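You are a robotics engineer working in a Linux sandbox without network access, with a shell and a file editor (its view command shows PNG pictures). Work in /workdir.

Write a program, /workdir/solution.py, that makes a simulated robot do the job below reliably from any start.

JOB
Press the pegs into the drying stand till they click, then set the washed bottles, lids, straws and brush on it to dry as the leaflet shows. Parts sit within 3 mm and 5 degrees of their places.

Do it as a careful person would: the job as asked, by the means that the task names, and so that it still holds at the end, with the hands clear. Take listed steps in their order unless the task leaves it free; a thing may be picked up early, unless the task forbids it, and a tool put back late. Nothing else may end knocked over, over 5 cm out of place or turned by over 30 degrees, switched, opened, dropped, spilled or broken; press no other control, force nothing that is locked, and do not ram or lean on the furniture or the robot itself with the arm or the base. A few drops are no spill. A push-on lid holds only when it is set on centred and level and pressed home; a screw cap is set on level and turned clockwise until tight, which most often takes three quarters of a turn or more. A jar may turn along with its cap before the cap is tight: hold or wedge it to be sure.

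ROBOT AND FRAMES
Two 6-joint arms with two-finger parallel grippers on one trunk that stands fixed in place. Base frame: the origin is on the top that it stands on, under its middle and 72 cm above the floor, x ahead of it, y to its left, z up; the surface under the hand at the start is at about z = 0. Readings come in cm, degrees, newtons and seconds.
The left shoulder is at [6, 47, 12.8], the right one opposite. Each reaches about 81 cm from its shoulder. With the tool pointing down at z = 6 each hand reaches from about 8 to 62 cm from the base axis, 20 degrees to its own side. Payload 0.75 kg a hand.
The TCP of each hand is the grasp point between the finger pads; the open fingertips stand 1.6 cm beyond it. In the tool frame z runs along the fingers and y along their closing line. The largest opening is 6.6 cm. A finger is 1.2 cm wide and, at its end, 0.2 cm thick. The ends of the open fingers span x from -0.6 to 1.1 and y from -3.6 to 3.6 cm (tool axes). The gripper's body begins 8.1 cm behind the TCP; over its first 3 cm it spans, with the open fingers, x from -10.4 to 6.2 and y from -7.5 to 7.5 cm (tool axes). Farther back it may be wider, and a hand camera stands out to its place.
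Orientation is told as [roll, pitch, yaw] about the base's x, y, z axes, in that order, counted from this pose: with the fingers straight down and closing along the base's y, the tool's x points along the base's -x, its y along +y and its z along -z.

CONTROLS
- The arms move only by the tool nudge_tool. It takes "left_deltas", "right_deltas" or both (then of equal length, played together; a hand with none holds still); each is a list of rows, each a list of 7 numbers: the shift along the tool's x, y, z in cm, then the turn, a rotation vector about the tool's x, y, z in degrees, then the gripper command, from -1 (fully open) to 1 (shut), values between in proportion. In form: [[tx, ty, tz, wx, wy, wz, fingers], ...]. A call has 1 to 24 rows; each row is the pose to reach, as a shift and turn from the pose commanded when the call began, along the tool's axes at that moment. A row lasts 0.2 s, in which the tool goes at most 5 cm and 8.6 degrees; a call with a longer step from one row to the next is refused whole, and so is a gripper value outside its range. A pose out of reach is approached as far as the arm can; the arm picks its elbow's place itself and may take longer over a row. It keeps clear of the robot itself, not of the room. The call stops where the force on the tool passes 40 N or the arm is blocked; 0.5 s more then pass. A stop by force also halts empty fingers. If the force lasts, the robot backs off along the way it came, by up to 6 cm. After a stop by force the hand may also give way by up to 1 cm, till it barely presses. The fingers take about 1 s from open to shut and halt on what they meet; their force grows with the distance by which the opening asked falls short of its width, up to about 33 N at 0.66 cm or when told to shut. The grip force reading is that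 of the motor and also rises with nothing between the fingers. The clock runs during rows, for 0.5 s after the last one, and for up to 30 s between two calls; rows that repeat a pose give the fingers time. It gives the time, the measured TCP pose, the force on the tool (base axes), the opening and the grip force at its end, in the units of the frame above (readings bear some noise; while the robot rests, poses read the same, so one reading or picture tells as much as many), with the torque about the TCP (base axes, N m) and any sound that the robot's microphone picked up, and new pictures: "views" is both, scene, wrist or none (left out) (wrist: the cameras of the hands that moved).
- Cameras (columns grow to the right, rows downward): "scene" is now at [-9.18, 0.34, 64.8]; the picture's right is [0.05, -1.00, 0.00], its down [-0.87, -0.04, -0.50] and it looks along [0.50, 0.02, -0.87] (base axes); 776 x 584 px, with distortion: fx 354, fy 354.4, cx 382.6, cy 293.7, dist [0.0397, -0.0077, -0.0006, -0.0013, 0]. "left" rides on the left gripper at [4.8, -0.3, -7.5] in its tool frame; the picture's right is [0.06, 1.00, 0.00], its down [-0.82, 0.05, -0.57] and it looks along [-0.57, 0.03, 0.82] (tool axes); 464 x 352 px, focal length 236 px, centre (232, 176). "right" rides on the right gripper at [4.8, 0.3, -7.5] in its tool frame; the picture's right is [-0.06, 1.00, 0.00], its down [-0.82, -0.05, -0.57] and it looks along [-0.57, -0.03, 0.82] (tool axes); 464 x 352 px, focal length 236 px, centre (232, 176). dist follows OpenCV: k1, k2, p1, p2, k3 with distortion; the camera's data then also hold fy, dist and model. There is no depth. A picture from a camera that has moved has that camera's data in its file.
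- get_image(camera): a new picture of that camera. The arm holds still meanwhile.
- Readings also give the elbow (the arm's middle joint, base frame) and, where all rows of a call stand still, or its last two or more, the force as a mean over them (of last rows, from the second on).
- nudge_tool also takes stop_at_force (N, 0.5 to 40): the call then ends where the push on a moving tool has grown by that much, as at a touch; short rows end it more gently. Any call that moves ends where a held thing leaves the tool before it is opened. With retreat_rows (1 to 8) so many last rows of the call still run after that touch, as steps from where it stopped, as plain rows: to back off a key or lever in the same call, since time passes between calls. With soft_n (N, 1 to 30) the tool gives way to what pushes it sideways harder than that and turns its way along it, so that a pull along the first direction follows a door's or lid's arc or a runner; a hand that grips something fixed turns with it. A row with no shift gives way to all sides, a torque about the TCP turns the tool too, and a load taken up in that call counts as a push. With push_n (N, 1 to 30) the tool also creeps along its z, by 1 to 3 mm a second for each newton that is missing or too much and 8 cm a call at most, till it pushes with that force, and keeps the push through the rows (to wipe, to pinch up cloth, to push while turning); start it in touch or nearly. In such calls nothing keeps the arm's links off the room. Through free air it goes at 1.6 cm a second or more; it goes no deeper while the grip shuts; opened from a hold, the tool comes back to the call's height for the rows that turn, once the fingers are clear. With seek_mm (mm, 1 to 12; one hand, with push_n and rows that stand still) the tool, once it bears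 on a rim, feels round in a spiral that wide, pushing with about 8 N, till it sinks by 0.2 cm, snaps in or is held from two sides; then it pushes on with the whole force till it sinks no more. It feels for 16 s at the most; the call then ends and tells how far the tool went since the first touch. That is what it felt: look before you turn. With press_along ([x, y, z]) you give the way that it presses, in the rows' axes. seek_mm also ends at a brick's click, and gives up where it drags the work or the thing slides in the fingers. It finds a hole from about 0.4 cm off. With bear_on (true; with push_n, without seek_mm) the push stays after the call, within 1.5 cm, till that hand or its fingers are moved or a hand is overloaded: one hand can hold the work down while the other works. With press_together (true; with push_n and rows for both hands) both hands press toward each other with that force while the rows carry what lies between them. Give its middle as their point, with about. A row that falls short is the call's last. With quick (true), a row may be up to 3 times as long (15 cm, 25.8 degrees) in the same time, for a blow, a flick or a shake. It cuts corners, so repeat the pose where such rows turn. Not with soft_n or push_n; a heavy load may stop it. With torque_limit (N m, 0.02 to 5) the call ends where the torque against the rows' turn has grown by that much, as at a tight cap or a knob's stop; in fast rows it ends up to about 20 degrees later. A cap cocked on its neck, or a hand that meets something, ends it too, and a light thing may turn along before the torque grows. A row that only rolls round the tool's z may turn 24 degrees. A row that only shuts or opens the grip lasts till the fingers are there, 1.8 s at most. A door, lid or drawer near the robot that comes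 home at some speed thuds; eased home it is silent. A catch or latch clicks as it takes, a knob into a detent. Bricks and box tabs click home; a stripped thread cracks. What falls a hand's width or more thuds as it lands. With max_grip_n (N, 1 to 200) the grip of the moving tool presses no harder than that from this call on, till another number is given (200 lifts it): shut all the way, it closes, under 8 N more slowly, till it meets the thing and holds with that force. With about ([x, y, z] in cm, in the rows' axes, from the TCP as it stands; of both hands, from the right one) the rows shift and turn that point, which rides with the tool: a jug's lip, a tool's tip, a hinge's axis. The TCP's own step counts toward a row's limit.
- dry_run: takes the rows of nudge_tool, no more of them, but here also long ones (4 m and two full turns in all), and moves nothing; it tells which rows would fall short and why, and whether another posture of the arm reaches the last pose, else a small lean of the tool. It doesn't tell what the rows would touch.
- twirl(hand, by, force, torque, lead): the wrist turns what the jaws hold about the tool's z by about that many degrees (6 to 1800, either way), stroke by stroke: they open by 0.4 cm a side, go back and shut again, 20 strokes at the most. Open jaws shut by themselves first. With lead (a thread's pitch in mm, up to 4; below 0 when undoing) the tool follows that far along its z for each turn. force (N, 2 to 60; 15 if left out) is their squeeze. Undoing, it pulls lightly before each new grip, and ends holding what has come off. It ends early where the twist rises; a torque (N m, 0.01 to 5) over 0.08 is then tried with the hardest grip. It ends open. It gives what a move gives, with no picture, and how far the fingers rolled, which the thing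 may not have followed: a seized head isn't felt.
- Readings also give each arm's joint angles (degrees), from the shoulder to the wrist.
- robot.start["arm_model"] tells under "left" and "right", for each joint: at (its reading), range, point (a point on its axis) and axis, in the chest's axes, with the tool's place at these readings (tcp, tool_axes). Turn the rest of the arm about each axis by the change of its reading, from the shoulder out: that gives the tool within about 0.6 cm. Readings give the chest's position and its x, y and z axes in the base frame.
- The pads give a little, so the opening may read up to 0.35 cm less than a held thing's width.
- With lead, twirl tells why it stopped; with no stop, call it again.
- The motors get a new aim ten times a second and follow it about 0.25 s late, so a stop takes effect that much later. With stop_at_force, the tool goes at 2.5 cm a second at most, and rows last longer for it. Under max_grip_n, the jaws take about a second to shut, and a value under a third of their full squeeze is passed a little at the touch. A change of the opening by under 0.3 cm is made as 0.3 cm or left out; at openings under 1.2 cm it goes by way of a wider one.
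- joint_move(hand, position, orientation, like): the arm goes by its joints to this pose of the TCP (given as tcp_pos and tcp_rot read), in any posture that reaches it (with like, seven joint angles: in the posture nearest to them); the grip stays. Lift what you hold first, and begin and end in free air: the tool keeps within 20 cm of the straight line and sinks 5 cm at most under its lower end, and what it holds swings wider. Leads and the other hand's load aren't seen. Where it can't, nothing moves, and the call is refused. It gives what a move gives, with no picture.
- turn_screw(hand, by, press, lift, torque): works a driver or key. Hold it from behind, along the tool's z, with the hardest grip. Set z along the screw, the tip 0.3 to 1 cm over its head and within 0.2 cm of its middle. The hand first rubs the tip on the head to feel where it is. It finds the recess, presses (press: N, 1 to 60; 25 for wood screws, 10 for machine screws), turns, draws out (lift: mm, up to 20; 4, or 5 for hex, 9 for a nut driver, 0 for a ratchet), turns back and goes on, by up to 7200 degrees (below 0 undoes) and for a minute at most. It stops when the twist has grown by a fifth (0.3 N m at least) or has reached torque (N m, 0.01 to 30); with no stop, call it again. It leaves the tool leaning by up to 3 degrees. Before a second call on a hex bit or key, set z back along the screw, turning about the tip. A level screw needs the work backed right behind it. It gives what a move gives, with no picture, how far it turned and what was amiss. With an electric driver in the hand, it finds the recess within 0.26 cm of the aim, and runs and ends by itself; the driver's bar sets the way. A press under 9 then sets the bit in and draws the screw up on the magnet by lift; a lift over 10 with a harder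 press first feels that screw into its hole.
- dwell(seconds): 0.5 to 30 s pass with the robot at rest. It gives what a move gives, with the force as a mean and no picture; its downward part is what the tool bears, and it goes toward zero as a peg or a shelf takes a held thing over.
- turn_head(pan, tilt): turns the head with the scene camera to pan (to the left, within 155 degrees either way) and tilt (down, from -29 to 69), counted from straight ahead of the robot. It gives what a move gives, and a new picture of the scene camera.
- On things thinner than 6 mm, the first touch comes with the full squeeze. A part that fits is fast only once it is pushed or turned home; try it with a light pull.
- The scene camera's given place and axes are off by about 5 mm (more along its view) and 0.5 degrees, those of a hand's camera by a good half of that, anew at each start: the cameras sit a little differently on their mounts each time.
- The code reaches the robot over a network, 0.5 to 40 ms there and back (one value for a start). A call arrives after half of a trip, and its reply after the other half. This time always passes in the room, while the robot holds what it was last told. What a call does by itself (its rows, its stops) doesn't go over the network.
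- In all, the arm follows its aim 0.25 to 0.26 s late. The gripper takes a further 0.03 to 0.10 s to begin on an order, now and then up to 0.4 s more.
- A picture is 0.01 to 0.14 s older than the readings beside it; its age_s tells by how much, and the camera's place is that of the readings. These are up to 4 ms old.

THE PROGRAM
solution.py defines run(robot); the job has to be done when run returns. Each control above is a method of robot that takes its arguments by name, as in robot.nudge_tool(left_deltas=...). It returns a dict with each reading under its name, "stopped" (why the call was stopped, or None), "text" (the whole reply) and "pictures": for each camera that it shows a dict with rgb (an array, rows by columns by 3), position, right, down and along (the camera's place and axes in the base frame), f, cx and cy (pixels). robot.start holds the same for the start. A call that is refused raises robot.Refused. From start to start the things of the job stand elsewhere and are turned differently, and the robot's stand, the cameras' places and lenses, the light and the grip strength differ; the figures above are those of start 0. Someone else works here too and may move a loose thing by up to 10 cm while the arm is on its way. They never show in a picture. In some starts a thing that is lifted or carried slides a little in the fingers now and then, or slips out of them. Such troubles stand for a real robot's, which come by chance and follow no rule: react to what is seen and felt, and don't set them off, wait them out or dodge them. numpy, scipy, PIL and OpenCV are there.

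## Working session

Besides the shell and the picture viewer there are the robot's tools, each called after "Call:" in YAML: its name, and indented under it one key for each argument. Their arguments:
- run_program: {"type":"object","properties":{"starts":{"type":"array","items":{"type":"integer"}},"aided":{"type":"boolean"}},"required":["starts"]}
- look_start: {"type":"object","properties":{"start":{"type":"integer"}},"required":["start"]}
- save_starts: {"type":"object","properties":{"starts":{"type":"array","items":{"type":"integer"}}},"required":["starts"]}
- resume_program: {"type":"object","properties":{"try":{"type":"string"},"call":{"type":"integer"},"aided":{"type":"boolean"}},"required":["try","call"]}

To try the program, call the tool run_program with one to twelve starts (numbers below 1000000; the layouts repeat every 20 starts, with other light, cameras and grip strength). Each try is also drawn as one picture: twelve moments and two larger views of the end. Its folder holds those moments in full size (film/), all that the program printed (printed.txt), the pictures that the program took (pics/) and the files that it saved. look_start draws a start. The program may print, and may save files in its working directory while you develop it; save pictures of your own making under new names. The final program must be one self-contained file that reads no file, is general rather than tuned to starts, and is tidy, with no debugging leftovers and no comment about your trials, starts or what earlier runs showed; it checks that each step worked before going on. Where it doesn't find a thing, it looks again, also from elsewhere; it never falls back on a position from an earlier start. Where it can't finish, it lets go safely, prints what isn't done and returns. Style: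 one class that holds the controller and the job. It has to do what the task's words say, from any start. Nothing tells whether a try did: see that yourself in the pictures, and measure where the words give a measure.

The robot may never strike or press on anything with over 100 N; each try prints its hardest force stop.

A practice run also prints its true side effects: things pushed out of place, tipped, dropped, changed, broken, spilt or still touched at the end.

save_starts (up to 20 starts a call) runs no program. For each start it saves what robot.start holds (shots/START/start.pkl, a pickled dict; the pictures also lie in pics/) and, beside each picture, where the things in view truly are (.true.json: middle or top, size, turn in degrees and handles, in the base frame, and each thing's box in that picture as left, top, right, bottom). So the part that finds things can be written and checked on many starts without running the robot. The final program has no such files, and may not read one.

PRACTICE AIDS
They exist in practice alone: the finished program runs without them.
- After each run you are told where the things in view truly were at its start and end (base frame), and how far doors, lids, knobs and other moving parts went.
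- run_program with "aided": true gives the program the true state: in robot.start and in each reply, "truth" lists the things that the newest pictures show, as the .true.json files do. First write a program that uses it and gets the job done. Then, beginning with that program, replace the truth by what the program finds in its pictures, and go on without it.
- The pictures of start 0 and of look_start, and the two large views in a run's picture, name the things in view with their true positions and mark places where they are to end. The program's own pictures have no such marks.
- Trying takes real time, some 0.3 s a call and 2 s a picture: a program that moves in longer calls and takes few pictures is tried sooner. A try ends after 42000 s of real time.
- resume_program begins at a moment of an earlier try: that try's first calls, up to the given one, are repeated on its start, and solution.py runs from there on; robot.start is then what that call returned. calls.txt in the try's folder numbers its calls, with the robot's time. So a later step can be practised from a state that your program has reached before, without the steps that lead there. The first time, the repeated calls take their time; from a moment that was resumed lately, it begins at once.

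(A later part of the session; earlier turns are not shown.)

View /workdir/v/a.png

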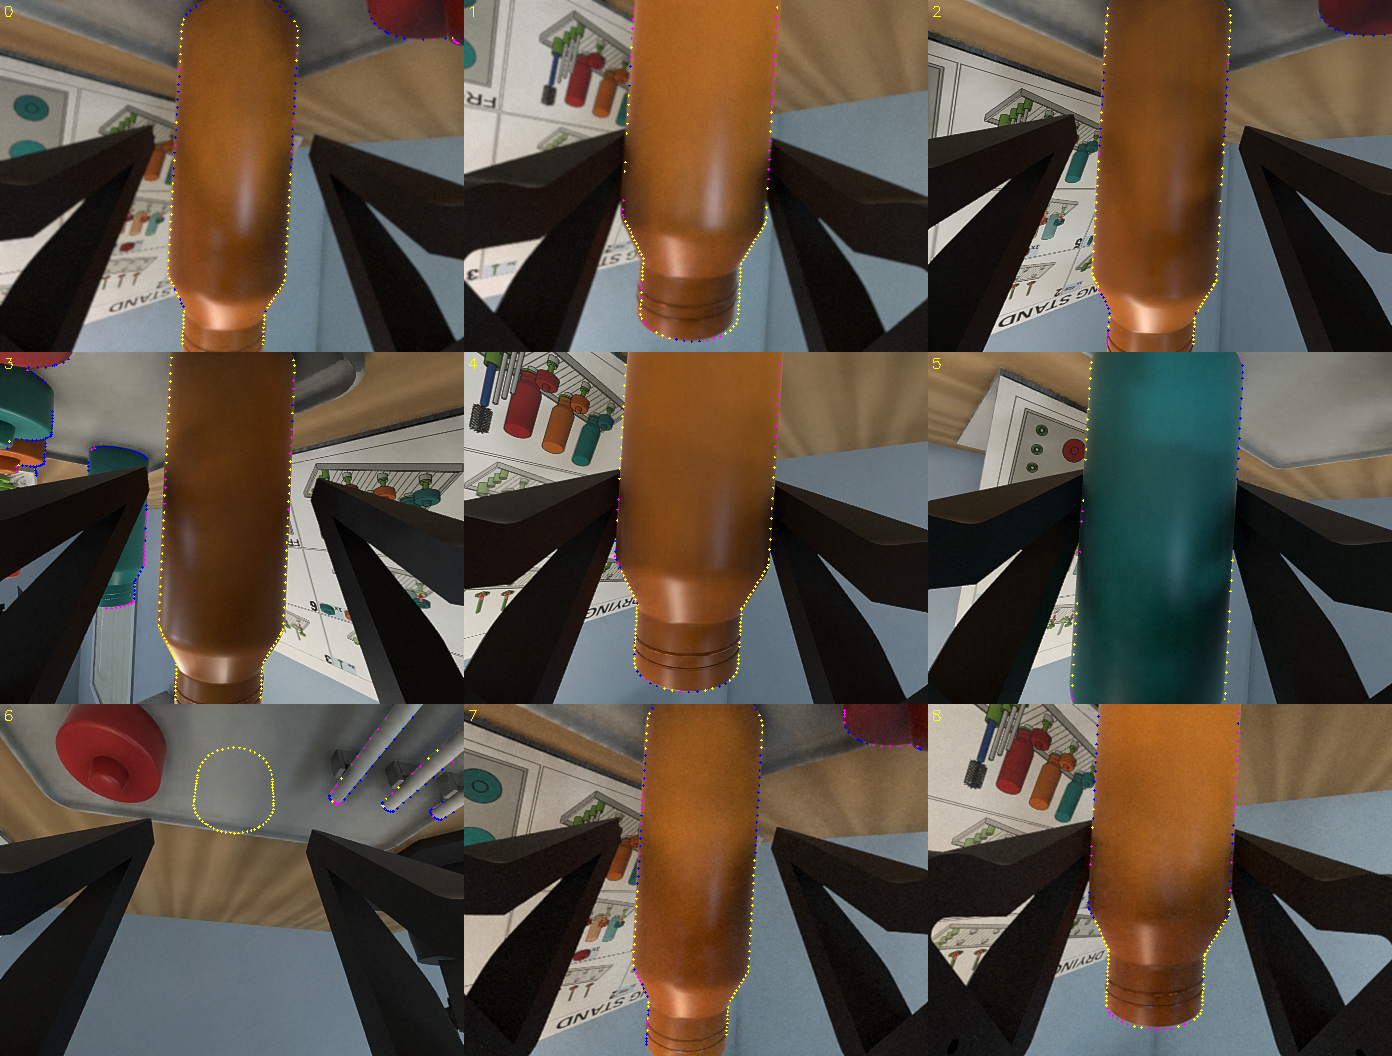

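```bash
cd /workdir && ls && wc -l p*.py
```

```text
__pycache__
build.sh
cal0.pkl
cal1.pkl
calib.py
calib2.py
dbg.py
dev.py
dev_solution.py
devrun.py
ed.py
geo.py
job.py
kin.py
mont.py
p1_base.py
p2_vision.py
p3_job.py
p4_act.py
pics
rep.sh
rows.pkl
runs
score.py
series.py
shapes.py
shots
show.py
show2.py
solution.py
start0
t1.py
t10.py
t11.py
t12.py
t13.py
t2.py
t3.py
t4.py
t5.py
t6.py
t7.py
t8.py
t9.py
v
view.py
vis.py
zoom.py
  239 p1_base.py
  346 p2_vision.py
  396 p3_job.py
  696 p4_act.py
 1677 total
```

```bash
cd /workdir && cat p1_base.py
```

```text
"""Assembles the drying stand and loads it as its leaflet shows.

One Kalman filter holds the errors of the arms and cameras and the pose of every part; it is fed by fitting the
parts' outlines to the pictures. Grips and paths are planned on that estimate, and every step is checked against new
pictures and readings. Lengths are in cm and angles in degrees; poses are 4 x 4 matrices.
"""
from contextlib import suppress
from types import SimpleNamespace as Record

import cv2
import numpy as np

X, Y, Z = np.eye(3)


# ---------------------------------------------------------------- poses

def turn(axis, degrees):
    """Rotations about the coordinate axis 0, 1 or 2."""
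    c, s = np.cos(np.radians(degrees)), np.sin(np.radians(degrees))
    i, j = (axis + 1) % 3, (axis + 2) % 3
    R = np.zeros(np.shape(c) + (3, 3))
    R[..., axis, axis], R[..., i, i], R[..., j, j], R[..., j, i], R[..., i, j] = 1, c, c, s, -s
    return R


def pose(R=np.eye(3), t=np.zeros(3)):
    T = np.zeros(np.broadcast(np.asarray(R)[..., 0, 0], np.asarray(t)[..., 0]).shape + (4, 4))
    T[..., :3, :3], T[..., :3, 3], T[..., 3, 3] = R, t, 1
    return T


def invert(T):
    R = T[..., :3, :3].swapaxes(-1, -2)
    return pose(R, -(R @ T[..., :3, 3:])[..., 0])


def carry(T, points):
    """Points (n, 3) moved by one or many poses."""
    return points @ T[..., :3, :3].swapaxes(-1, -2) + T[..., None, :3, 3]


def adjoint(T):
    """Takes a small shift and turn (radians) along the axes of T to the frame that T is given in."""
    R = T[:3, :3]
    return np.block([[R, np.cross(T[:3, 3], R.T).T], [np.zeros((3, 3)), R]])


def rotation_vector(R):
    return np.degrees(cv2.Rodrigues(np.ascontiguousarray(R))[0].ravel())


def pointing(azimuth, tilt):
    """The rotation whose z leans from upright by tilt toward azimuth and whose y stays level."""
    return turn(2, azimuth) @ turn(1, tilt)


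def length(v):
    return np.linalg.norm(v, axis=-1)


def angle_between(a, b):
    return np.degrees(np.arctan2(length(np.cross(a, b)), (a * b).sum(-1)))


# ---------------------------------------------------------------- arms

SIDE = {'left': -1, 'right': 1}
TOOL_DOWN = np.diag([-1., 1., -1.])
UPPER_ARM, FOREARM, HAND = np.array([5.955, 0., 30.]), 30., 19.98
JOINT_LOW = np.array([-100., -60., 22., -172., 12., -172.])  # the wrist is always bent the same way
JOINT_HIGH = np.array([120., 67., 170., 172., 123., 172.])
STIFFNESS = np.array([330., 230., 230., 46., 150., 25.])  # N m per radian
FULL_OPENING = 6.6
FINGERTIP = np.array([.7, 0., 1.6])  # where the shut fingers press when they lean

# The arm as balls (x, y, z, radius) in the tool frame; a finger's y counts from its pad.
FINGER_BALLS = np.array([(.25 + side * spread, y, z, r) for side in (-1, 1) for spread, y, z, r in (
    (.3, .15, 1.3, .3), (.4, .3, .65, .35), (.5, .4, 0, .45), (.65, .5, -.8, .55), (.8, .65, -1.8, .7),
    (1.1, .85, -3.1, .9), (1.4, 1.1, -4.6, 1.2))] + [(.25, 1.2, -6.2, 1.7)])
HAND_BALLS = np.array([(.2, y, -8.1, 1.9) for y in np.linspace(-6.2, 6.2, 7)] + [
    (5.2, 0, -7.9, 1.3), (-4.7, 0, -11.7, 1.8), (-8.2, 0, -11.4, 2.9),
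    (-.7, 0, -11, 3.3), (0, 0, -15, 3.3), (0, 0, -19.5, 3.6)])
LINK_STEPS = np.linspace(.14, 1, 7)[:, None]
BALL_RADII = np.r_[FINGER_BALLS[:, 3], FINGER_BALLS[:, 3], HAND_BALLS[:, 3], np.full(2 * len(LINK_STEPS), 3.6)]
IS_FINGER = np.arange(len(BALL_RADII)) < 2 * len(FINGER_BALLS)


def forward(hand, q):
    """Tool pose, elbow, wrist and joint axes in the shoulder's frame for joint angles (..., 6)."""
    side = SIDE[hand]
    upper = turn(2, side * q[..., 0]) @ turn(1, q[..., 1])
    fore = upper @ turn(1, q[..., 2]) @ turn(2, side * q[..., 3])
    R = fore @ turn(1, q[..., 4]) @ turn(2, side * q[..., 5])
    elbow = upper @ UPPER_ARM
    wrist = elbow + FOREARM * fore[..., 2]
    axes = [side * Z, upper[..., 1], upper[..., 1], side * fore[..., 2], fore[..., 1], side * R[..., 2]]
    return Record(tool=pose(R, wrist + HAND * R[..., 2]), elbow=elbow, wrist=wrist, axes=axes)


def joint_twists(chain):
    """The motion of the tool, as a twist about the shoulder, per radian of each joint."""
    points = [np.zeros(3), np.zeros(3), chain.elbow, chain.wrist, chain.wrist, chain.wrist]
    return np.c_[np.cross(points, chain.axes), chain.axes].T


def inverse(hand, T):
    """Joint angles for tool poses in the shoulder's frame; NaN where a pose is out of reach."""
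    side, upper = SIDE[hand], length(UPPER_ARM)
    wrist = T[..., :3, 3] - HAND * T[..., :3, 2]
    waist = np.degrees(np.arctan2(wrist[..., 1], wrist[..., 0]))
    cosine = (length(wrist) ** 2 - upper ** 2 - FOREARM ** 2) / (2 * upper * FOREARM)
    bend = np.arccos(np.where(abs(cosine) < 1, cosine, np.nan))
    lean = np.arctan2(length(wrist[..., :2]), wrist[..., 2])
    lean = lean - np.arctan2(FOREARM * np.sin(bend), upper + FOREARM * np.cos(bend))
    crook = np.arctan2(UPPER_ARM[0], UPPER_ARM[2])
    M = pointing(waist, np.degrees(lean + bend)).swapaxes(-1, -2) @ T[..., :3, :3]
    return np.degrees(np.stack([
        side * np.radians(waist), lean - crook, bend + crook, side * np.arctan2(M[..., 1, 2], M[..., 0, 2]),
        np.arccos(M[..., 2, 2].clip(-1, 1)), side * np.arctan2(M[..., 2, 1], -M[..., 2, 0])], -1))


def arm_balls(chain, opening):
    """Middles of the balls that stand for the arm, in the shoulder's frame."""
    finger = FINGER_BALLS[:, :3] + Y * opening / 2
    hand = carry(chain.tool, np.vstack([finger, finger * [1, -1, 1], HAND_BALLS[:, :3]]))
    elbow, wrist = chain.elbow[..., None, :], chain.wrist[..., None, :]
    return np.concatenate([hand, wrist + (elbow - wrist) * LINK_STEPS, elbow * (1 - LINK_STEPS)], -2)


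def dead_zone(hand, q):
    """Middle and half width of the band in which each joint may rest off its aim, from weight and friction."""
    chain = forward(hand, q)
    outward = turn(2, SIDE[hand] * q[..., 0])[..., 0]
    grip = chain.wrist + 8 * chain.tool[..., :3, 2]
    load = .098 * ((.7 * chain.elbow + .3 * chain.wrist + .8 * grip) * outward).sum(-1)[..., None]
    shoulder = np.eye(6)[1]
    return [0, .17, .43, 0, .12, 0] + .19 * load * shoulder, [.17, .42, .43, .14, .23, .17] + .11 * abs(load) * shoulder


def subdivide(hand, path, step, twist):
    """A joint path with points put in, so that the tool goes at most step cm and twist degrees between two."""
    points = []
    for a, b in zip(path, path[1:]):
        tools = forward(hand, np.linspace(a, b, 9)).tool
        hops = invert(tools[:-1]) @ tools[1:]
        angles = np.degrees(np.arccos(((np.trace(hops, axis1=1, axis2=2) - 2) / 2).clip(-1, 1)))
        count = max(8 * length(hops[:, :3, 3]).max() / step, max(8 * angles.max(), abs(b - a).max()) / twist)
        points.append(np.linspace(a, b, int(count) + 2)[1:])
    return np.vstack(points)


# ---------------------------------------------------------------- parts

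NONE, GREEN, TEAL, ORANGE, RED, BLUE, WHITE, DARK, PALE, GREY, BRISTLES, SHADED = range(12)
COLOUR_NAMES = {TEAL: 'teal', ORANGE: 'orange', RED: 'red'}
STAND_HALF, STAND_RIM, STAND_FLOOR, SOCKET_TOP = np.array([15.5, 8.5]), 1.95, .65, 2.2
BACK_ROW, FRONT_ROW = ([(x, y) for x in (-10.8, -2.4, 6.)] for y in (4.3, -4.3))
SMALL_TUBES, BIG_TUBE = [(12.4, y) for y in (.8, -2.6, -6.)], (12.4, 5.4)
SMALL_TUBE_TOP, BIG_TUBE_TOP, TUBE_FLOOR = 3.78, 4.8, .8


def solid(profile, colours, at=(0., 0.)):
    """A solid of revolution from its profile (height, radius) and the colour of each strip between two points."""
    h, r = np.array(profile, float).T
    dh, dr = np.diff(h), np.diff(r)
    dh = np.where(abs(dh) < 1e-3, 1e-3, dh)
    slant = np.hypot(dh, dr)
    return Record(h=h, r=r, dh=dh, dr=dr, slant=slant, colour=np.broadcast_to(colours, dh.shape),
                  at=np.array([*at, 0.]))


def tube(at, radius, top, bore, chamfer, colour):
    profile = [(STAND_FLOOR, 0), (STAND_FLOOR, radius), (top, radius), (top, bore + chamfer), (top - chamfer, bore),
               (STAND_FLOOR + .05, bore), (STAND_FLOOR + .05, 0)]
    return solid(profile, [colour] * 4 + [DARK] * 2, at)


def part(name, colour, profile, hull, rests, lies, grips, leans, squeeze, spare=1.8, extras=()):
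    """A kind of part, with its origin at the end that goes onto the stand.

    hull: cylinders (from, to, radius) that enclose it; rests: tilts at which it may be found; lies: tilts at which
    to lay it down; grips: heights at which to take it, the best first; leans: angles between fingers and axis, the
    best first; squeeze: grip force; spare: how much wider than the part the fingers open.
    """
    shape = solid(profile, colour)
    return Record(name=name, colour=colour, solids=[shape, *extras], hull=np.array(hull, float), rests=rests,
                  lies=lies, grips=grips, leans=leans, squeeze=squeeze, spare=spare, top=shape.h.max(),
                  anchor=Z * shape.h.max() / 2)


STAND = Record(
    name='stand', colour=GREEN, rests=[0], anchor=np.array([*BIG_TUBE, 3.]),
    solids=[tube(at, 1., SOCKET_TOP, .51, .18, GREY) for at in BACK_ROW + FRONT_ROW]
    + [tube(at, .87, SMALL_TUBE_TOP, .42, .2, GREEN) for at in SMALL_TUBES]
    + [tube(BIG_TUBE, 1.17, BIG_TUBE_TOP, .64, .21, GREEN)])
TALL_PEG = part(
    'tall peg', GREEN,
    [(1.2, 0), (1.2, 2), (1.56, 2), (1.56, 1.36), (2, 1.36), (3.2, .48), (11.9, .48), (12, .38), (12, 0)],
    hull=[(0, 1.2, .5), (1.2, 1.6, 2), (1.6, 2.8, 1.4), (2.8, 12, .5)], rests=[0, 98, 40], lies=[98],
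    grips=[5, 6.5, 8, 10], leans=[35, 45, 25, 55, 65, -35, -50], squeeze=33)
MUSHROOM_PEG = part(
    'mushroom peg', GREEN,
    [(1.2, 0), (1.2, .98), (1.55, .98), (1.55, .49), (5.22, .49), (5.22, 1.53), (6.15, 1.53), (6.15, 0)],
    hull=[(0, 5.2, .5), (1.2, 1.6, 1), (5.2, 6.2, 1.55)], rests=[0, 82, 180], lies=[82],
    grips=[5.7], leans=[25, 35, 45, 55, 65, 125, 145, -30, -45], squeeze=33)
BOTTLES = [part(
    f'{COLOUR_NAMES[colour]} bottle', colour,
    [(0, 0), (0, 1.77), (1.92, 1.77), (3.45, 2.54), (13.8, 2.54), (13.95, 2.39), (13.95, 0)],
    hull=[(0, 2.5, 1.9), (2.5, 14, 2.56)], rests=[180, 90, 0], lies=[90],
    grips=[9.5, 11.5, 7.5, 5.5], leans=[55, 65, 45, 35, -125, -115, -135, -45, 135], squeeze=20)
    for colour in (TEAL, ORANGE, RED)]
LIDS = [part(
    f'{COLOUR_NAMES[colour]} lid', colour,
    [(0, 0), (0, 2.2), (2.04, 2.2), (2.16, 2.08), (2.16, .6), (3.14, .6), (3.24, .5), (3.24, 0)],
    hull=[(0, 2.16, 2.22), (2.16, 3.24, .6)], rests=[0, 146, 90, 180], lies=[0, 90],
    grips=[1.4, 1.], leans=[30, 40, 20, 50, 60, 10, -20, -35, -125, -145, 135], squeeze=15)
    for colour in (TEAL, ORANGE, RED)]
BRUSH = part(
    'brush', BLUE, [(0, 0), (0, .33), (.25, .58), (12.6, .58), (12.85, .33), (12.85, 0)],
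    hull=[(0, 13, .6), (13, 18.6, 1.5)], rests=[86, 94], lies=[86],
    grips=[8.5, 9.5, 7.5], leans=[55, 65, 50, -45, -55, 35], squeeze=25,
    extras=[solid([(13.2, 0), (13.2, 1.4), (18.4, 1.4), (18.4, 0)], BRISTLES)])
STRAW = part(
    'straw', WHITE, [(0, 0), (0, .4), (13.9, .4), (13.9, 0)], hull=[(0, 13.9, .42)], rests=[90], lies=[90],
    grips=[8.5, 10, 7], leans=[55, 65, 50, -45, -55, 35], squeeze=12, spare=.9)
END_FOR_END = pose(turn(1, 180), Z * STRAW.top)  # a straw may go in either way


def resting_height(kind, tilt):
    """How high a part's origin is when the part rests on a level top at this tilt."""
    c, s = np.cos(np.radians(tilt)), np.sin(np.radians(tilt))
    return -(kind.hull[:, :2] * c - kind.hull[:, 2:] * s).min()


def grip_pose(height, lean, depth):
    """The tool in a part's frame, with the part's axis this deep beyond the TCP."""
    return pose(turn(1, -lean) @ TOOL_DOWN, Z * height) @ pose(t=[-.3, 0, -depth])
```

```bash
cd /workdir && cat p2_vision.py
```

```text
# ---------------------------------------------------------------- pictures

# For each colour: a mix of red, green and blue that falls off at the edge of such a thing.
MIX = {GREEN: (-.5, 1, -.5), TEAL: (-1, .5, .5), ORANGE: (.55, 0, -1), RED: (.6, -1.1, .5), BLUE: (-.5, -.5, 1),
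       WHITE: (.1, .3, .6), SHADED: (-.15, .3, .85), DARK: (-.3, -.5, -.2), PALE: (-.65, 0, 1)}
# Middle and half width of the hue, and the least saturation.
HUES = {GREEN: (92, 34, .33), TEAL: (176, 22, .3), ORANGE: (26, 13, .66), RED: (356, 16, .42), BLUE: (220, 18, .42)}
# Of two colours that meet, the one of higher rank is searched for.
RANK = np.array([0, 3, 3, 2, 3, 3, 1, 4, 0, 0, 0])
CORNERS = np.array([[x, y, z] for x in (-1, 1) for y in (-1, 1) for z in (0, 1)], float)
# The edges of a finger that its camera sees, as (x, y from the pad, z), and a point inside the finger.
FINGER_EDGES = np.array([[(-.18, 0, 1.6), (-.87, 0, -2.5)], [(.83, 0, 1.6), (-.18, 0, 1.6)],
                         [(.83, .13, 1.6), (1.52, 1.21, -1.5)]])
FINGER_INSIDE = np.array([.5, .5, 0])


def develop(picture, node):
    """A picture without lens distortion, as maps of how much each pixel is like each colour."""
    f, c = np.array([picture['f'], picture.get('fy', picture['f'])]), np.array([picture['cx'], picture['cy']])
    rgb = picture['rgb']
    if 'dist' in picture:
        rgb = cv2.undistort(rgb, np.array([[f[0], 0, c[0]], [0, f[1], c[1]], Z]), np.array(picture['dist'], float))
    smooth = cv2.GaussianBlur(rgb.astype(np.float32), (0, 0), .6)
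    hue, saturation, value = cv2.split(cv2.cvtColor(smooth, cv2.COLOR_RGB2HSV))
    like = {}
    for colour, (middle, half, least) in HUES.items():
        like[colour] = (((half - abs((hue - middle + 180) % 360 - 180)) / 6 + .5).clip(0, 1)
                        * ((saturation - least) / .12 + .5).clip(0, 1) * ((value * saturation - 10) / 8).clip(0, 1))
    like[PALE] = like[WHITE] = like[SHADED] = ((.34 - saturation) / .12 + .5).clip(0, 1) * ((value - 50) / 20).clip(0, 1)
    return Record(node=node, f=f, c=c, size=np.array(rgb.shape[1::-1]), rgb=rgb, like=like, value=value,
                  level={colour: smooth @ np.float32(mix) for colour, mix in MIX.items()},
                  black=np.float32((value < 62) & (saturation < .4)),
                  wood=np.float32((abs(hue - 33) < 14) & (abs(saturation - .48) < .17)))


def sample(image, uv):
    flat = uv.reshape(len(uv), -1, 2).astype(np.float32)
    return cv2.remap(image, flat, None, cv2.INTER_LINEAR, borderMode=cv2.BORDER_REPLICATE).reshape(uv.shape[:-1])


def project(view, points):
    """Pixels and depths of points."""
    local = (points - view.t) @ view.R
    return local[..., :2] / np.maximum(local[..., 2:], .5) * view.f + view.c, local[..., 2]


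def in_frame(view, points):
    uv, depth = project(view, points)
    return (depth > 2) & ((uv > 4) & (uv < view.size - 5)).all(-1)


def rays(view, uv):
    return np.c_[(uv - view.c) / view.f, np.ones(len(uv))] @ view.R.T


def on_level(view, uv, height):
    direction = rays(view, uv)
    return view.t + direction * (height - view.t[2]) / np.minimum(direction[:, 2:], -1e-3)


def stage(view, kind, T, owner=None):
    """The solids of a thing at the pose T that may show in a view, each with its box in the picture."""
    staged = []
    for shape in kind.solids:
        frame, width = T @ pose(t=shape.at), shape.r.max()
        uv, depth = project(view, carry(frame, CORNERS * [width, width, np.ptp(shape.h)] + Z * shape.h.min()))
        if depth.max() > 1 and (uv.max(0) > -40).all() and (uv.min(0) < view.size + 40).all():
            staged.append(Record(shape=shape, frame=frame, eye=(view.t - frame[:3, 3]) @ frame[:3, :3], owner=owner,
                                 low=uv.min(0), high=uv.max(0), scale=view.f[0] / max(depth.mean(), 4)))
    return staged


def cast(view, uv, staged):
    """Depth and colour of the nearest staged solid at each pixel."""
    directions, depth, colour = rays(view, uv), np.full(len(uv), 1e3), np.zeros(len(uv), int)
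    for item in staged:
        inside = np.flatnonzero(((uv >= item.low) & (uv <= item.high)).all(1))
        if not len(inside):
            continue
        shape, eye, d = item.shape, item.eye, directions[inside] @ item.frame[:3, :3]
        start, slope = shape.h[:-1], shape.dr / shape.dh
        radius = shape.r[:-1] + slope * (eye[2] - start)
        a = (d[:, :2] ** 2).sum(1)[:, None] - (slope * d[:, 2:]) ** 2
        b = (d[:, :2] @ eye[:2])[:, None] - slope * radius * d[:, 2:]
        square = b * b - a * (eye[:2] @ eye[:2] - radius ** 2)
        root = np.sqrt(square.clip(0))
        t = np.stack([-b - root, -b + root]) / np.where(abs(a) < 1e-12, 1e-12, a)
        along = (eye[2] + t * d[:, 2:] - start) / shape.dh
        t = np.where((square > 0) & (t > .5) & (along >= 0) & (along <= 1), t, 1e3).min(0)
        nearer = t.min(1) < depth[inside]
        depth[inside[nearer]], colour[inside[nearer]] = t.min(1)[nearer], shape.colour[t.argmin(1)[nearer]]
    return depth, colour


def outline(item, gap):
    """Points and tangents on the rims and flanks where a staged solid may show an edge."""
    shape, eye = item.shape, item.eye
    away, toward = np.hypot(eye[0], eye[1]) + 1e-9, np.arctan2(eye[1], eye[0])
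    swing = shape.dh * away
    facing = -shape.dr * (eye[2] - shape.h[:-1]) - shape.dh * shape.r[:-1]
    points, tangents = [np.zeros((0, 3))], [np.zeros((0, 3))]
    for i in np.flatnonzero(shape.r > .05):
        count = int(np.clip(2 * np.pi * shape.r[i] * item.scale / gap, 10, 48))
        angle = (np.arange(count) + .5) * 2 * np.pi / count
        below, above = (swing[k] * np.cos(angle) + facing[k] > 0 for k in (i - 1, i))
        angle = angle[(below | above) if shape.colour[i - 1] != shape.colour[i] else below != above] + toward
        c, s = np.cos(angle), np.sin(angle)
        points.append(np.c_[shape.r[i] * c, shape.r[i] * s, 0 * c + shape.h[i]])
        tangents.append(np.c_[-s, c, 0 * c])
    for k in np.flatnonzero(abs(facing) < abs(swing)):
        count = int(min(shape.slant[k] * item.scale / gap + .5, 32))
        share = (np.arange(count)[:, None] + .5) / max(count, 1)
        for angle in toward + np.arccos(-facing[k] / swing[k]) * np.array([1, -1]):
            radial = X * np.cos(angle) + Y * np.sin(angle)
            along = radial * shape.dr[k] + Z * shape.dh[k]
            points.append(radial * shape.r[k] + Z * shape.h[k] + share * along)
            tangents.append(np.tile(along, (count, 1)))
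    return carry(item.frame, np.vstack(points)), np.vstack(tangents) @ item.frame[:3, :3].T


def picture_normals(view, points, tangents):
    normals = (np.cross(tangents, points - view.t) @ view.R)[:, :2]
    return normals / (length(normals)[:, None] + 1e-12)


def select(edges, keep):
    return Record(**{name: values[keep] for name, values in vars(edges).items()})


def join(groups):
    return Record(**{name: np.concatenate([vars(edges)[name] for edges in groups]) for name in vars(groups[0])})


def solid_edges(view, staged, owners, gap=4.):
    """Visible points where a colour of the owners' solids ends, with outward normals in the picture."""
    points, tangents, owner = [np.zeros((0, 3))], [np.zeros((0, 3))], []
    for item in staged:
        if item.owner in owners:
            on, along = outline(item, gap)
            points.append(on)
            tangents.append(along)
            owner += [item.owner] * len(on)
    points, tangents = np.vstack(points), np.vstack(tangents)
    normals, (uv, depth) = picture_normals(view, points, tangents), project(view, points)
    probes = np.vstack([uv + step * normals for step in (-.1, .1, -1.6, 1.6)])
    nearest, colours = (values.reshape(4, len(uv)) for values in cast(view, probes, staged))
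    flip = RANK[colours[1]] > RANK[colours[0]]
    inner, outer, far_inner, far_outer = np.where(flip, colours[[1, 0, 3, 2]], colours)
    keep = (in_frame(view, points) & (inner != outer) & (RANK[inner] > 0) & (far_inner == inner) & (far_outer != inner)
            & (abs(nearest[:2].min(0) - depth) < .45) & (colours != BRISTLES).all(0))
    normals = np.where(flip[:, None], -normals, normals)
    # the flank of an upright white thing may be darker than what is behind it
    inner = np.where((inner == WHITE) & (abs(tangents[:, 2]) > .4 * length(tangents)), SHADED, inner)
    return select(Record(points=points, normals=normals, colour=inner, owner=np.array(owner, int)), keep)


def line_edges(view, lines, inside, colour, owner, count):
    """Edge points along straight lines (n, 2, 3), with their normals turned away from a point inside."""
    along = lines[:, 1:] - lines[:, :1]
    points = (lines[:, :1] + np.linspace(.06, .94, count)[:, None] * along).reshape(-1, 3)
    normals = picture_normals(view, points, np.repeat(along[:, 0], count, 0))
    outward = project(view, points)[0] - project(view, points + .01 * (inside - points))[0]
    normals = normals * np.sign((outward * normals).sum(1))[:, None]
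    edges = Record(points=points, normals=normals, colour=np.full(len(points), colour), owner=np.full(len(points), owner))
    return select(edges, in_frame(view, points))


def rim_edges(view, T, owner):
    """The outline of the stand's base: its foot on the sides that face the camera, its rim on the others."""
    corners = np.array([(1, 1), (1, -1), (-1, -1), (-1, 1), (1, 1)]) * STAND_HALF
    eye, lines = carry(invert(T), view.t[None])[0], []
    for a, b in zip(corners, corners[1:]):
        height = 0 if (eye[:2] - a) @ (a + b) > 0 else STAND_RIM
        lines.append(carry(T, np.array([[*a, height], [*b, height]])))
    return line_edges(view, np.array(lines), T[:3, 3] + Z * STAND_FLOOR, PALE, owner, 18)


def finger_edges(view, tool, opening, owner):
    groups = []
    for mirror in ([1, 1, 1], [1, -1, 1]):
        lines, inside = (carry(tool, (p + Y * opening / 2) * mirror) for p in (FINGER_EDGES, FINGER_INSIDE[None]))
        groups.append(line_edges(view, lines, inside, DARK, owner, 14))
    return join(groups)


def behind_balls(eye, points, middles, radii):
    """Which points a ball hides from the eye; the eye's own housing does not count."""
    distance, middles = length(points - eye), middles - eye
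    along = (points - eye) / distance[:, None] @ middles.T
    nearest = np.minimum(along.clip(0), distance[:, None])
    gap = length(middles) ** 2 - 2 * nearest * along + nearest ** 2
    return ((gap < radii ** 2) & (length(middles) > radii + .8)).any(1)


def contrast(view, uv, edges, inset):
    """How much each edge point, tried at the pixels uv (tries, points, 2), looks like such an edge: up to 1."""
    score = np.zeros(uv.shape[:-1])
    for colour in np.unique(edges.colour):
        chosen = edges.colour == colour
        step = edges.normals[chosen] * inset * (2 if colour == PALE else 1)
        inner, outer = uv[:, chosen] - step, uv[:, chosen] + step
        if colour in (WHITE, DARK):
            ratio = np.log((sample(view.value, inner) + 10) / (sample(view.value, outer) + 10))
            found = -ratio / .5 if colour == DARK else (ratio / .25).clip(-1, 1) * sample(view.like[WHITE], inner)
        elif colour == SHADED:
            ratio = np.log(sample(view.level[colour], inner).clip(10) / sample(view.level[colour], outer).clip(10))
            found = (np.maximum(ratio, -.6 * ratio) / .25).clip(0, 1) * sample(view.like[colour], inner)
        else:
            found = sample(view.like[colour], inner) - sample(view.like[colour], outer)
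        score[:, chosen] = found.clip(-.3, 1)
    return score


def find_edges(view, edges, reach):
    """Pixels along each normal to the best edge within reach, and whether there is one."""
    def at(values, outward):
        return np.roll(values, -int(2 * outward), 1)[:, 8:-8]

    uv = project(view, edges.points)[0]
    offset, found = np.zeros(len(uv)), np.zeros(len(uv), bool)
    for colour in np.unique(edges.colour):
        chosen = np.flatnonzero(edges.colour == colour)
        normals, limit = edges.normals[chosen, None], reach[chosen, None]
        steps = np.arange(-np.ceil(limit.max()) - 4, np.ceil(limit.max()) + 4.1, .5)
        line, aside = uv[chosen, None] + steps[:, None] * normals, normals[..., ::-1] * [.6, -.6]
        level, value, like = ((sample(image, line + aside) + sample(image, line - aside)) / 2 for image in (
            view.level[colour], view.value, view.like.get(colour, view.value)))
        falls = np.array([at(level, shift - 1) - at(level, shift + 1) for shift in (-1, -.5, 0, .5, 1)])
        brighter, steps = at(value, -1.5) / at(value, 1.5).clip(1), steps[8:-8]
        if colour == DARK:
            gate = ((.75 - brighter) / .15).clip(0, 1)
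        elif colour == SHADED:
            ratio = np.log(at(level, -1.5).clip(10) / at(level, 1.5).clip(10))
            falls, gate = falls * np.sign(ratio), at(like, -1.5) * ((np.maximum(ratio, -.7 * ratio) - .04) / .1).clip(0, 1)
        else:
            gate = np.maximum(at(like, -1.5), at(like, -2))
            if colour in HUES:  # a glossy flank looks pale at its very edge
                gate = np.maximum(gate, .7 * at(like, -4))
            gate *= ((brighter - 1.06) / .1).clip(0, 1) if colour == WHITE else 1 - .8 * at(like, 2)
            if colour != PALE:
                drop = (at(level, -1.5) - at(level, 2)) / (abs(at(level, -1.5)) + 5)
                gate *= (drop / (.15 if colour == WHITE else .5)).clip(0, 1)
        peak = (falls[2] >= falls[1:4].max(0)) & (falls[2] > 2.5) & (gate > .35) & (abs(steps) <= limit)
        score = peak * np.sqrt(falls[2].clip(0)) * gate * np.exp(-(steps / limit) ** 2)
        best, rows = score.argmax(1), np.arange(len(chosen))
        before, top, after = falls[::2, rows, best]
        between = (before - after) / np.minimum(2 * (before + after - 2 * top), -1e-6)
        offset[chosen], found[chosen] = steps[best] + between.clip(-.5, .5), score[rows, best] > 0
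    return offset, found


def pixel_motion(view, points):
    """How the pixels of points move (points, 2, 6) with a twist of the points."""
    local = (points - view.t) @ view.R
    slope = np.concatenate([np.tile(np.eye(2), (len(local), 1, 1)), -local[:, :2, None] / local[:, 2:, None]], 2)
    slope = slope * view.f[:, None] / local[:, 2:, None] @ view.R.T
    return np.concatenate([slope, np.cross(points[:, None], slope)], 2)


def kind_edges(view, kind, T, gap):
    """The edges that a lone thing of this kind would show at the pose T."""
    edges = solid_edges(view, stage(view, kind, T, 0), [0], gap)
    if kind is STAND:
        return join([select(edges, edges.colour == GREEN), rim_edges(view, T, 0)])
    return edges


def match(view, kind, pixels):
    """For each way that a kind can rest: how well it fits with its anchor on the best of these pixels."""
    results = []
    for tilt in kind.rests:
        reach = 30 if kind is STAND else kind.top * abs(np.sin(np.radians(tilt)))
        for azimuth in np.linspace(0, 180 if kind is STRAW else 360, int(min(5 * reach + 1, 72)), endpoint=False):
            R = pointing(azimuth, tilt)
            anchor = R @ kind.anchor
            spots = on_level(view, pixels, anchor[2] + (0 if kind is STAND else resting_height(kind, tilt) + .5)) - anchor
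            middle = spots.mean(0)
            edges = kind_edges(view, kind, pose(R, middle), 6)
            if len(edges.points) < 10:
                continue
            uv = project(view, edges.points + (spots - middle)[:, None])[0]
            score = contrast(view, uv, edges, 2.5 if kind is STRAW else 2).mean(1)
            if kind is STRAW:  # a bright line that goes on beyond the straw's ends is a rim
                flanks = select(edges, abs((edges.points - middle) @ R[:, 2] - kind.top / 2) > kind.top / 2 - 2.5)
                beyond = flanks.points + np.sign((flanks.points - middle - anchor) @ R[:, 2])[:, None] * 3 * R[:, 2]
                if len(beyond):
                    uv = project(view, beyond + (spots - middle)[:, None])[0]
                    score -= .7 * contrast(view, uv, flanks, 2.5).clip(0).mean(1)
            for best in np.argsort(-score)[:2]:
                results.append(Record(score=score[best], pose=pose(R, spots[best]), size=len(edges.points),
                                      usual=tilt == kind.rests[0]))
    return results


def roughness(view, points):
    """How speckled the picture is round these points."""
    speckle = abs(np.log(view.value + 10) - cv2.GaussianBlur(np.log(view.value + 10), (0, 0), 1.5))
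    return np.median(sample(speckle, project(view, points)[0][None]))


# ---------------------------------------------------------------- the room

SHOULDERS = {hand: np.array([6., -47. * side, 12.8]) for hand, side in SIDE.items()}
TABLE_LOW, TABLE_HIGH = np.array([-7., -56.]), np.array([66., 65.])
LEAFLET_CORNER, LEAFLET_TOP = np.array([44., 20.]), 33.  # the hands keep out of the table's far left corner
TABLE_GRID = np.array([(x, y, 0.) for x in range(-4, 62) for y in range(-42, 42)])
LOOKOUTS = [np.array([x, y, 0.]) for x in (12, 30, 48) for y in (-38, -13, 13, 38)]
RIM_HEIGHT = 1.9  # of the trays and the stand; only fingers go lower
TALLEST = 15.  # of all that may stand on the trays
# The robot's own fixed parts as cylinders (one end, other end, radius).
ROBOT_FRAME = [((1, 0, 0), (1, 0, 3), 5.5), ((1, 0, 0), (-12, 0, 64), 3.5)] + [
    ((6, y, 0), (6, y, top), radius) for y in (47, -47) for top, radius in ((2, 11.5), (9, 7.5))]


def cylinder_gaps(points, cylinders):
    """Distance of points (..., 3) from the nearest cylinder (middle, axis, half length, radius, rounding)."""
    middle, axis, (half, radius, rounding) = cylinders[:, :3], cylinders[:, 3:6], cylinders[:, 6:].T
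    along = points @ axis.T - (middle * axis).sum(1)
    square = (points ** 2).sum(-1)[..., None] - 2 * points @ middle.T + (middle ** 2).sum(1)
    across, along = np.sqrt((square - along ** 2).clip(0)) - radius, abs(along) - half
    return (np.hypot(across.clip(0), along.clip(0)) + np.maximum(across, along).clip(None, 0) - rounding).min(-1)


def cylinder(a, b, radius):
    a, b = np.array(a, float), np.array(b, float)
    return [*(a + b) / 2, *(b - a) / length(b - a), length(b - a) / 2, radius, 0]


def surface_balls(kind):
    """Small balls (x, y, z, radius) that stand for a carried part."""
    balls = []
    for low, high, radius in kind.hull:
        ring = turn(2, np.arange(0, 360, 45))[:, :2, 0] * (radius - .4) if radius > .7 else [(0, 0)]
        for z in np.linspace(low + .2, high - .2, int((high - low) / (2 if radius > .7 else 1)) + 2):
            balls += [(x, y, z, min(radius, .55)) for x, y in ring]
    return np.array(balls)


def posture_cost(q):
    """Infinite outside the joint ranges, and higher near their ends and near a straight elbow or wrist."""
    room = np.minimum(q - JOINT_LOW, JOINT_HIGH - q)
    cost = (np.exp(-np.nan_to_num(room).clip(0) / [4, 4, 9, 6, 10, 6]) * [2, 2, 12, 2, 4, 2]).sum(-1)
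    cost += (q[..., 3] / 100) ** 2 + (q[..., 5] / 200) ** 2
    return np.where((room > 0).all(-1), cost, np.inf)
```

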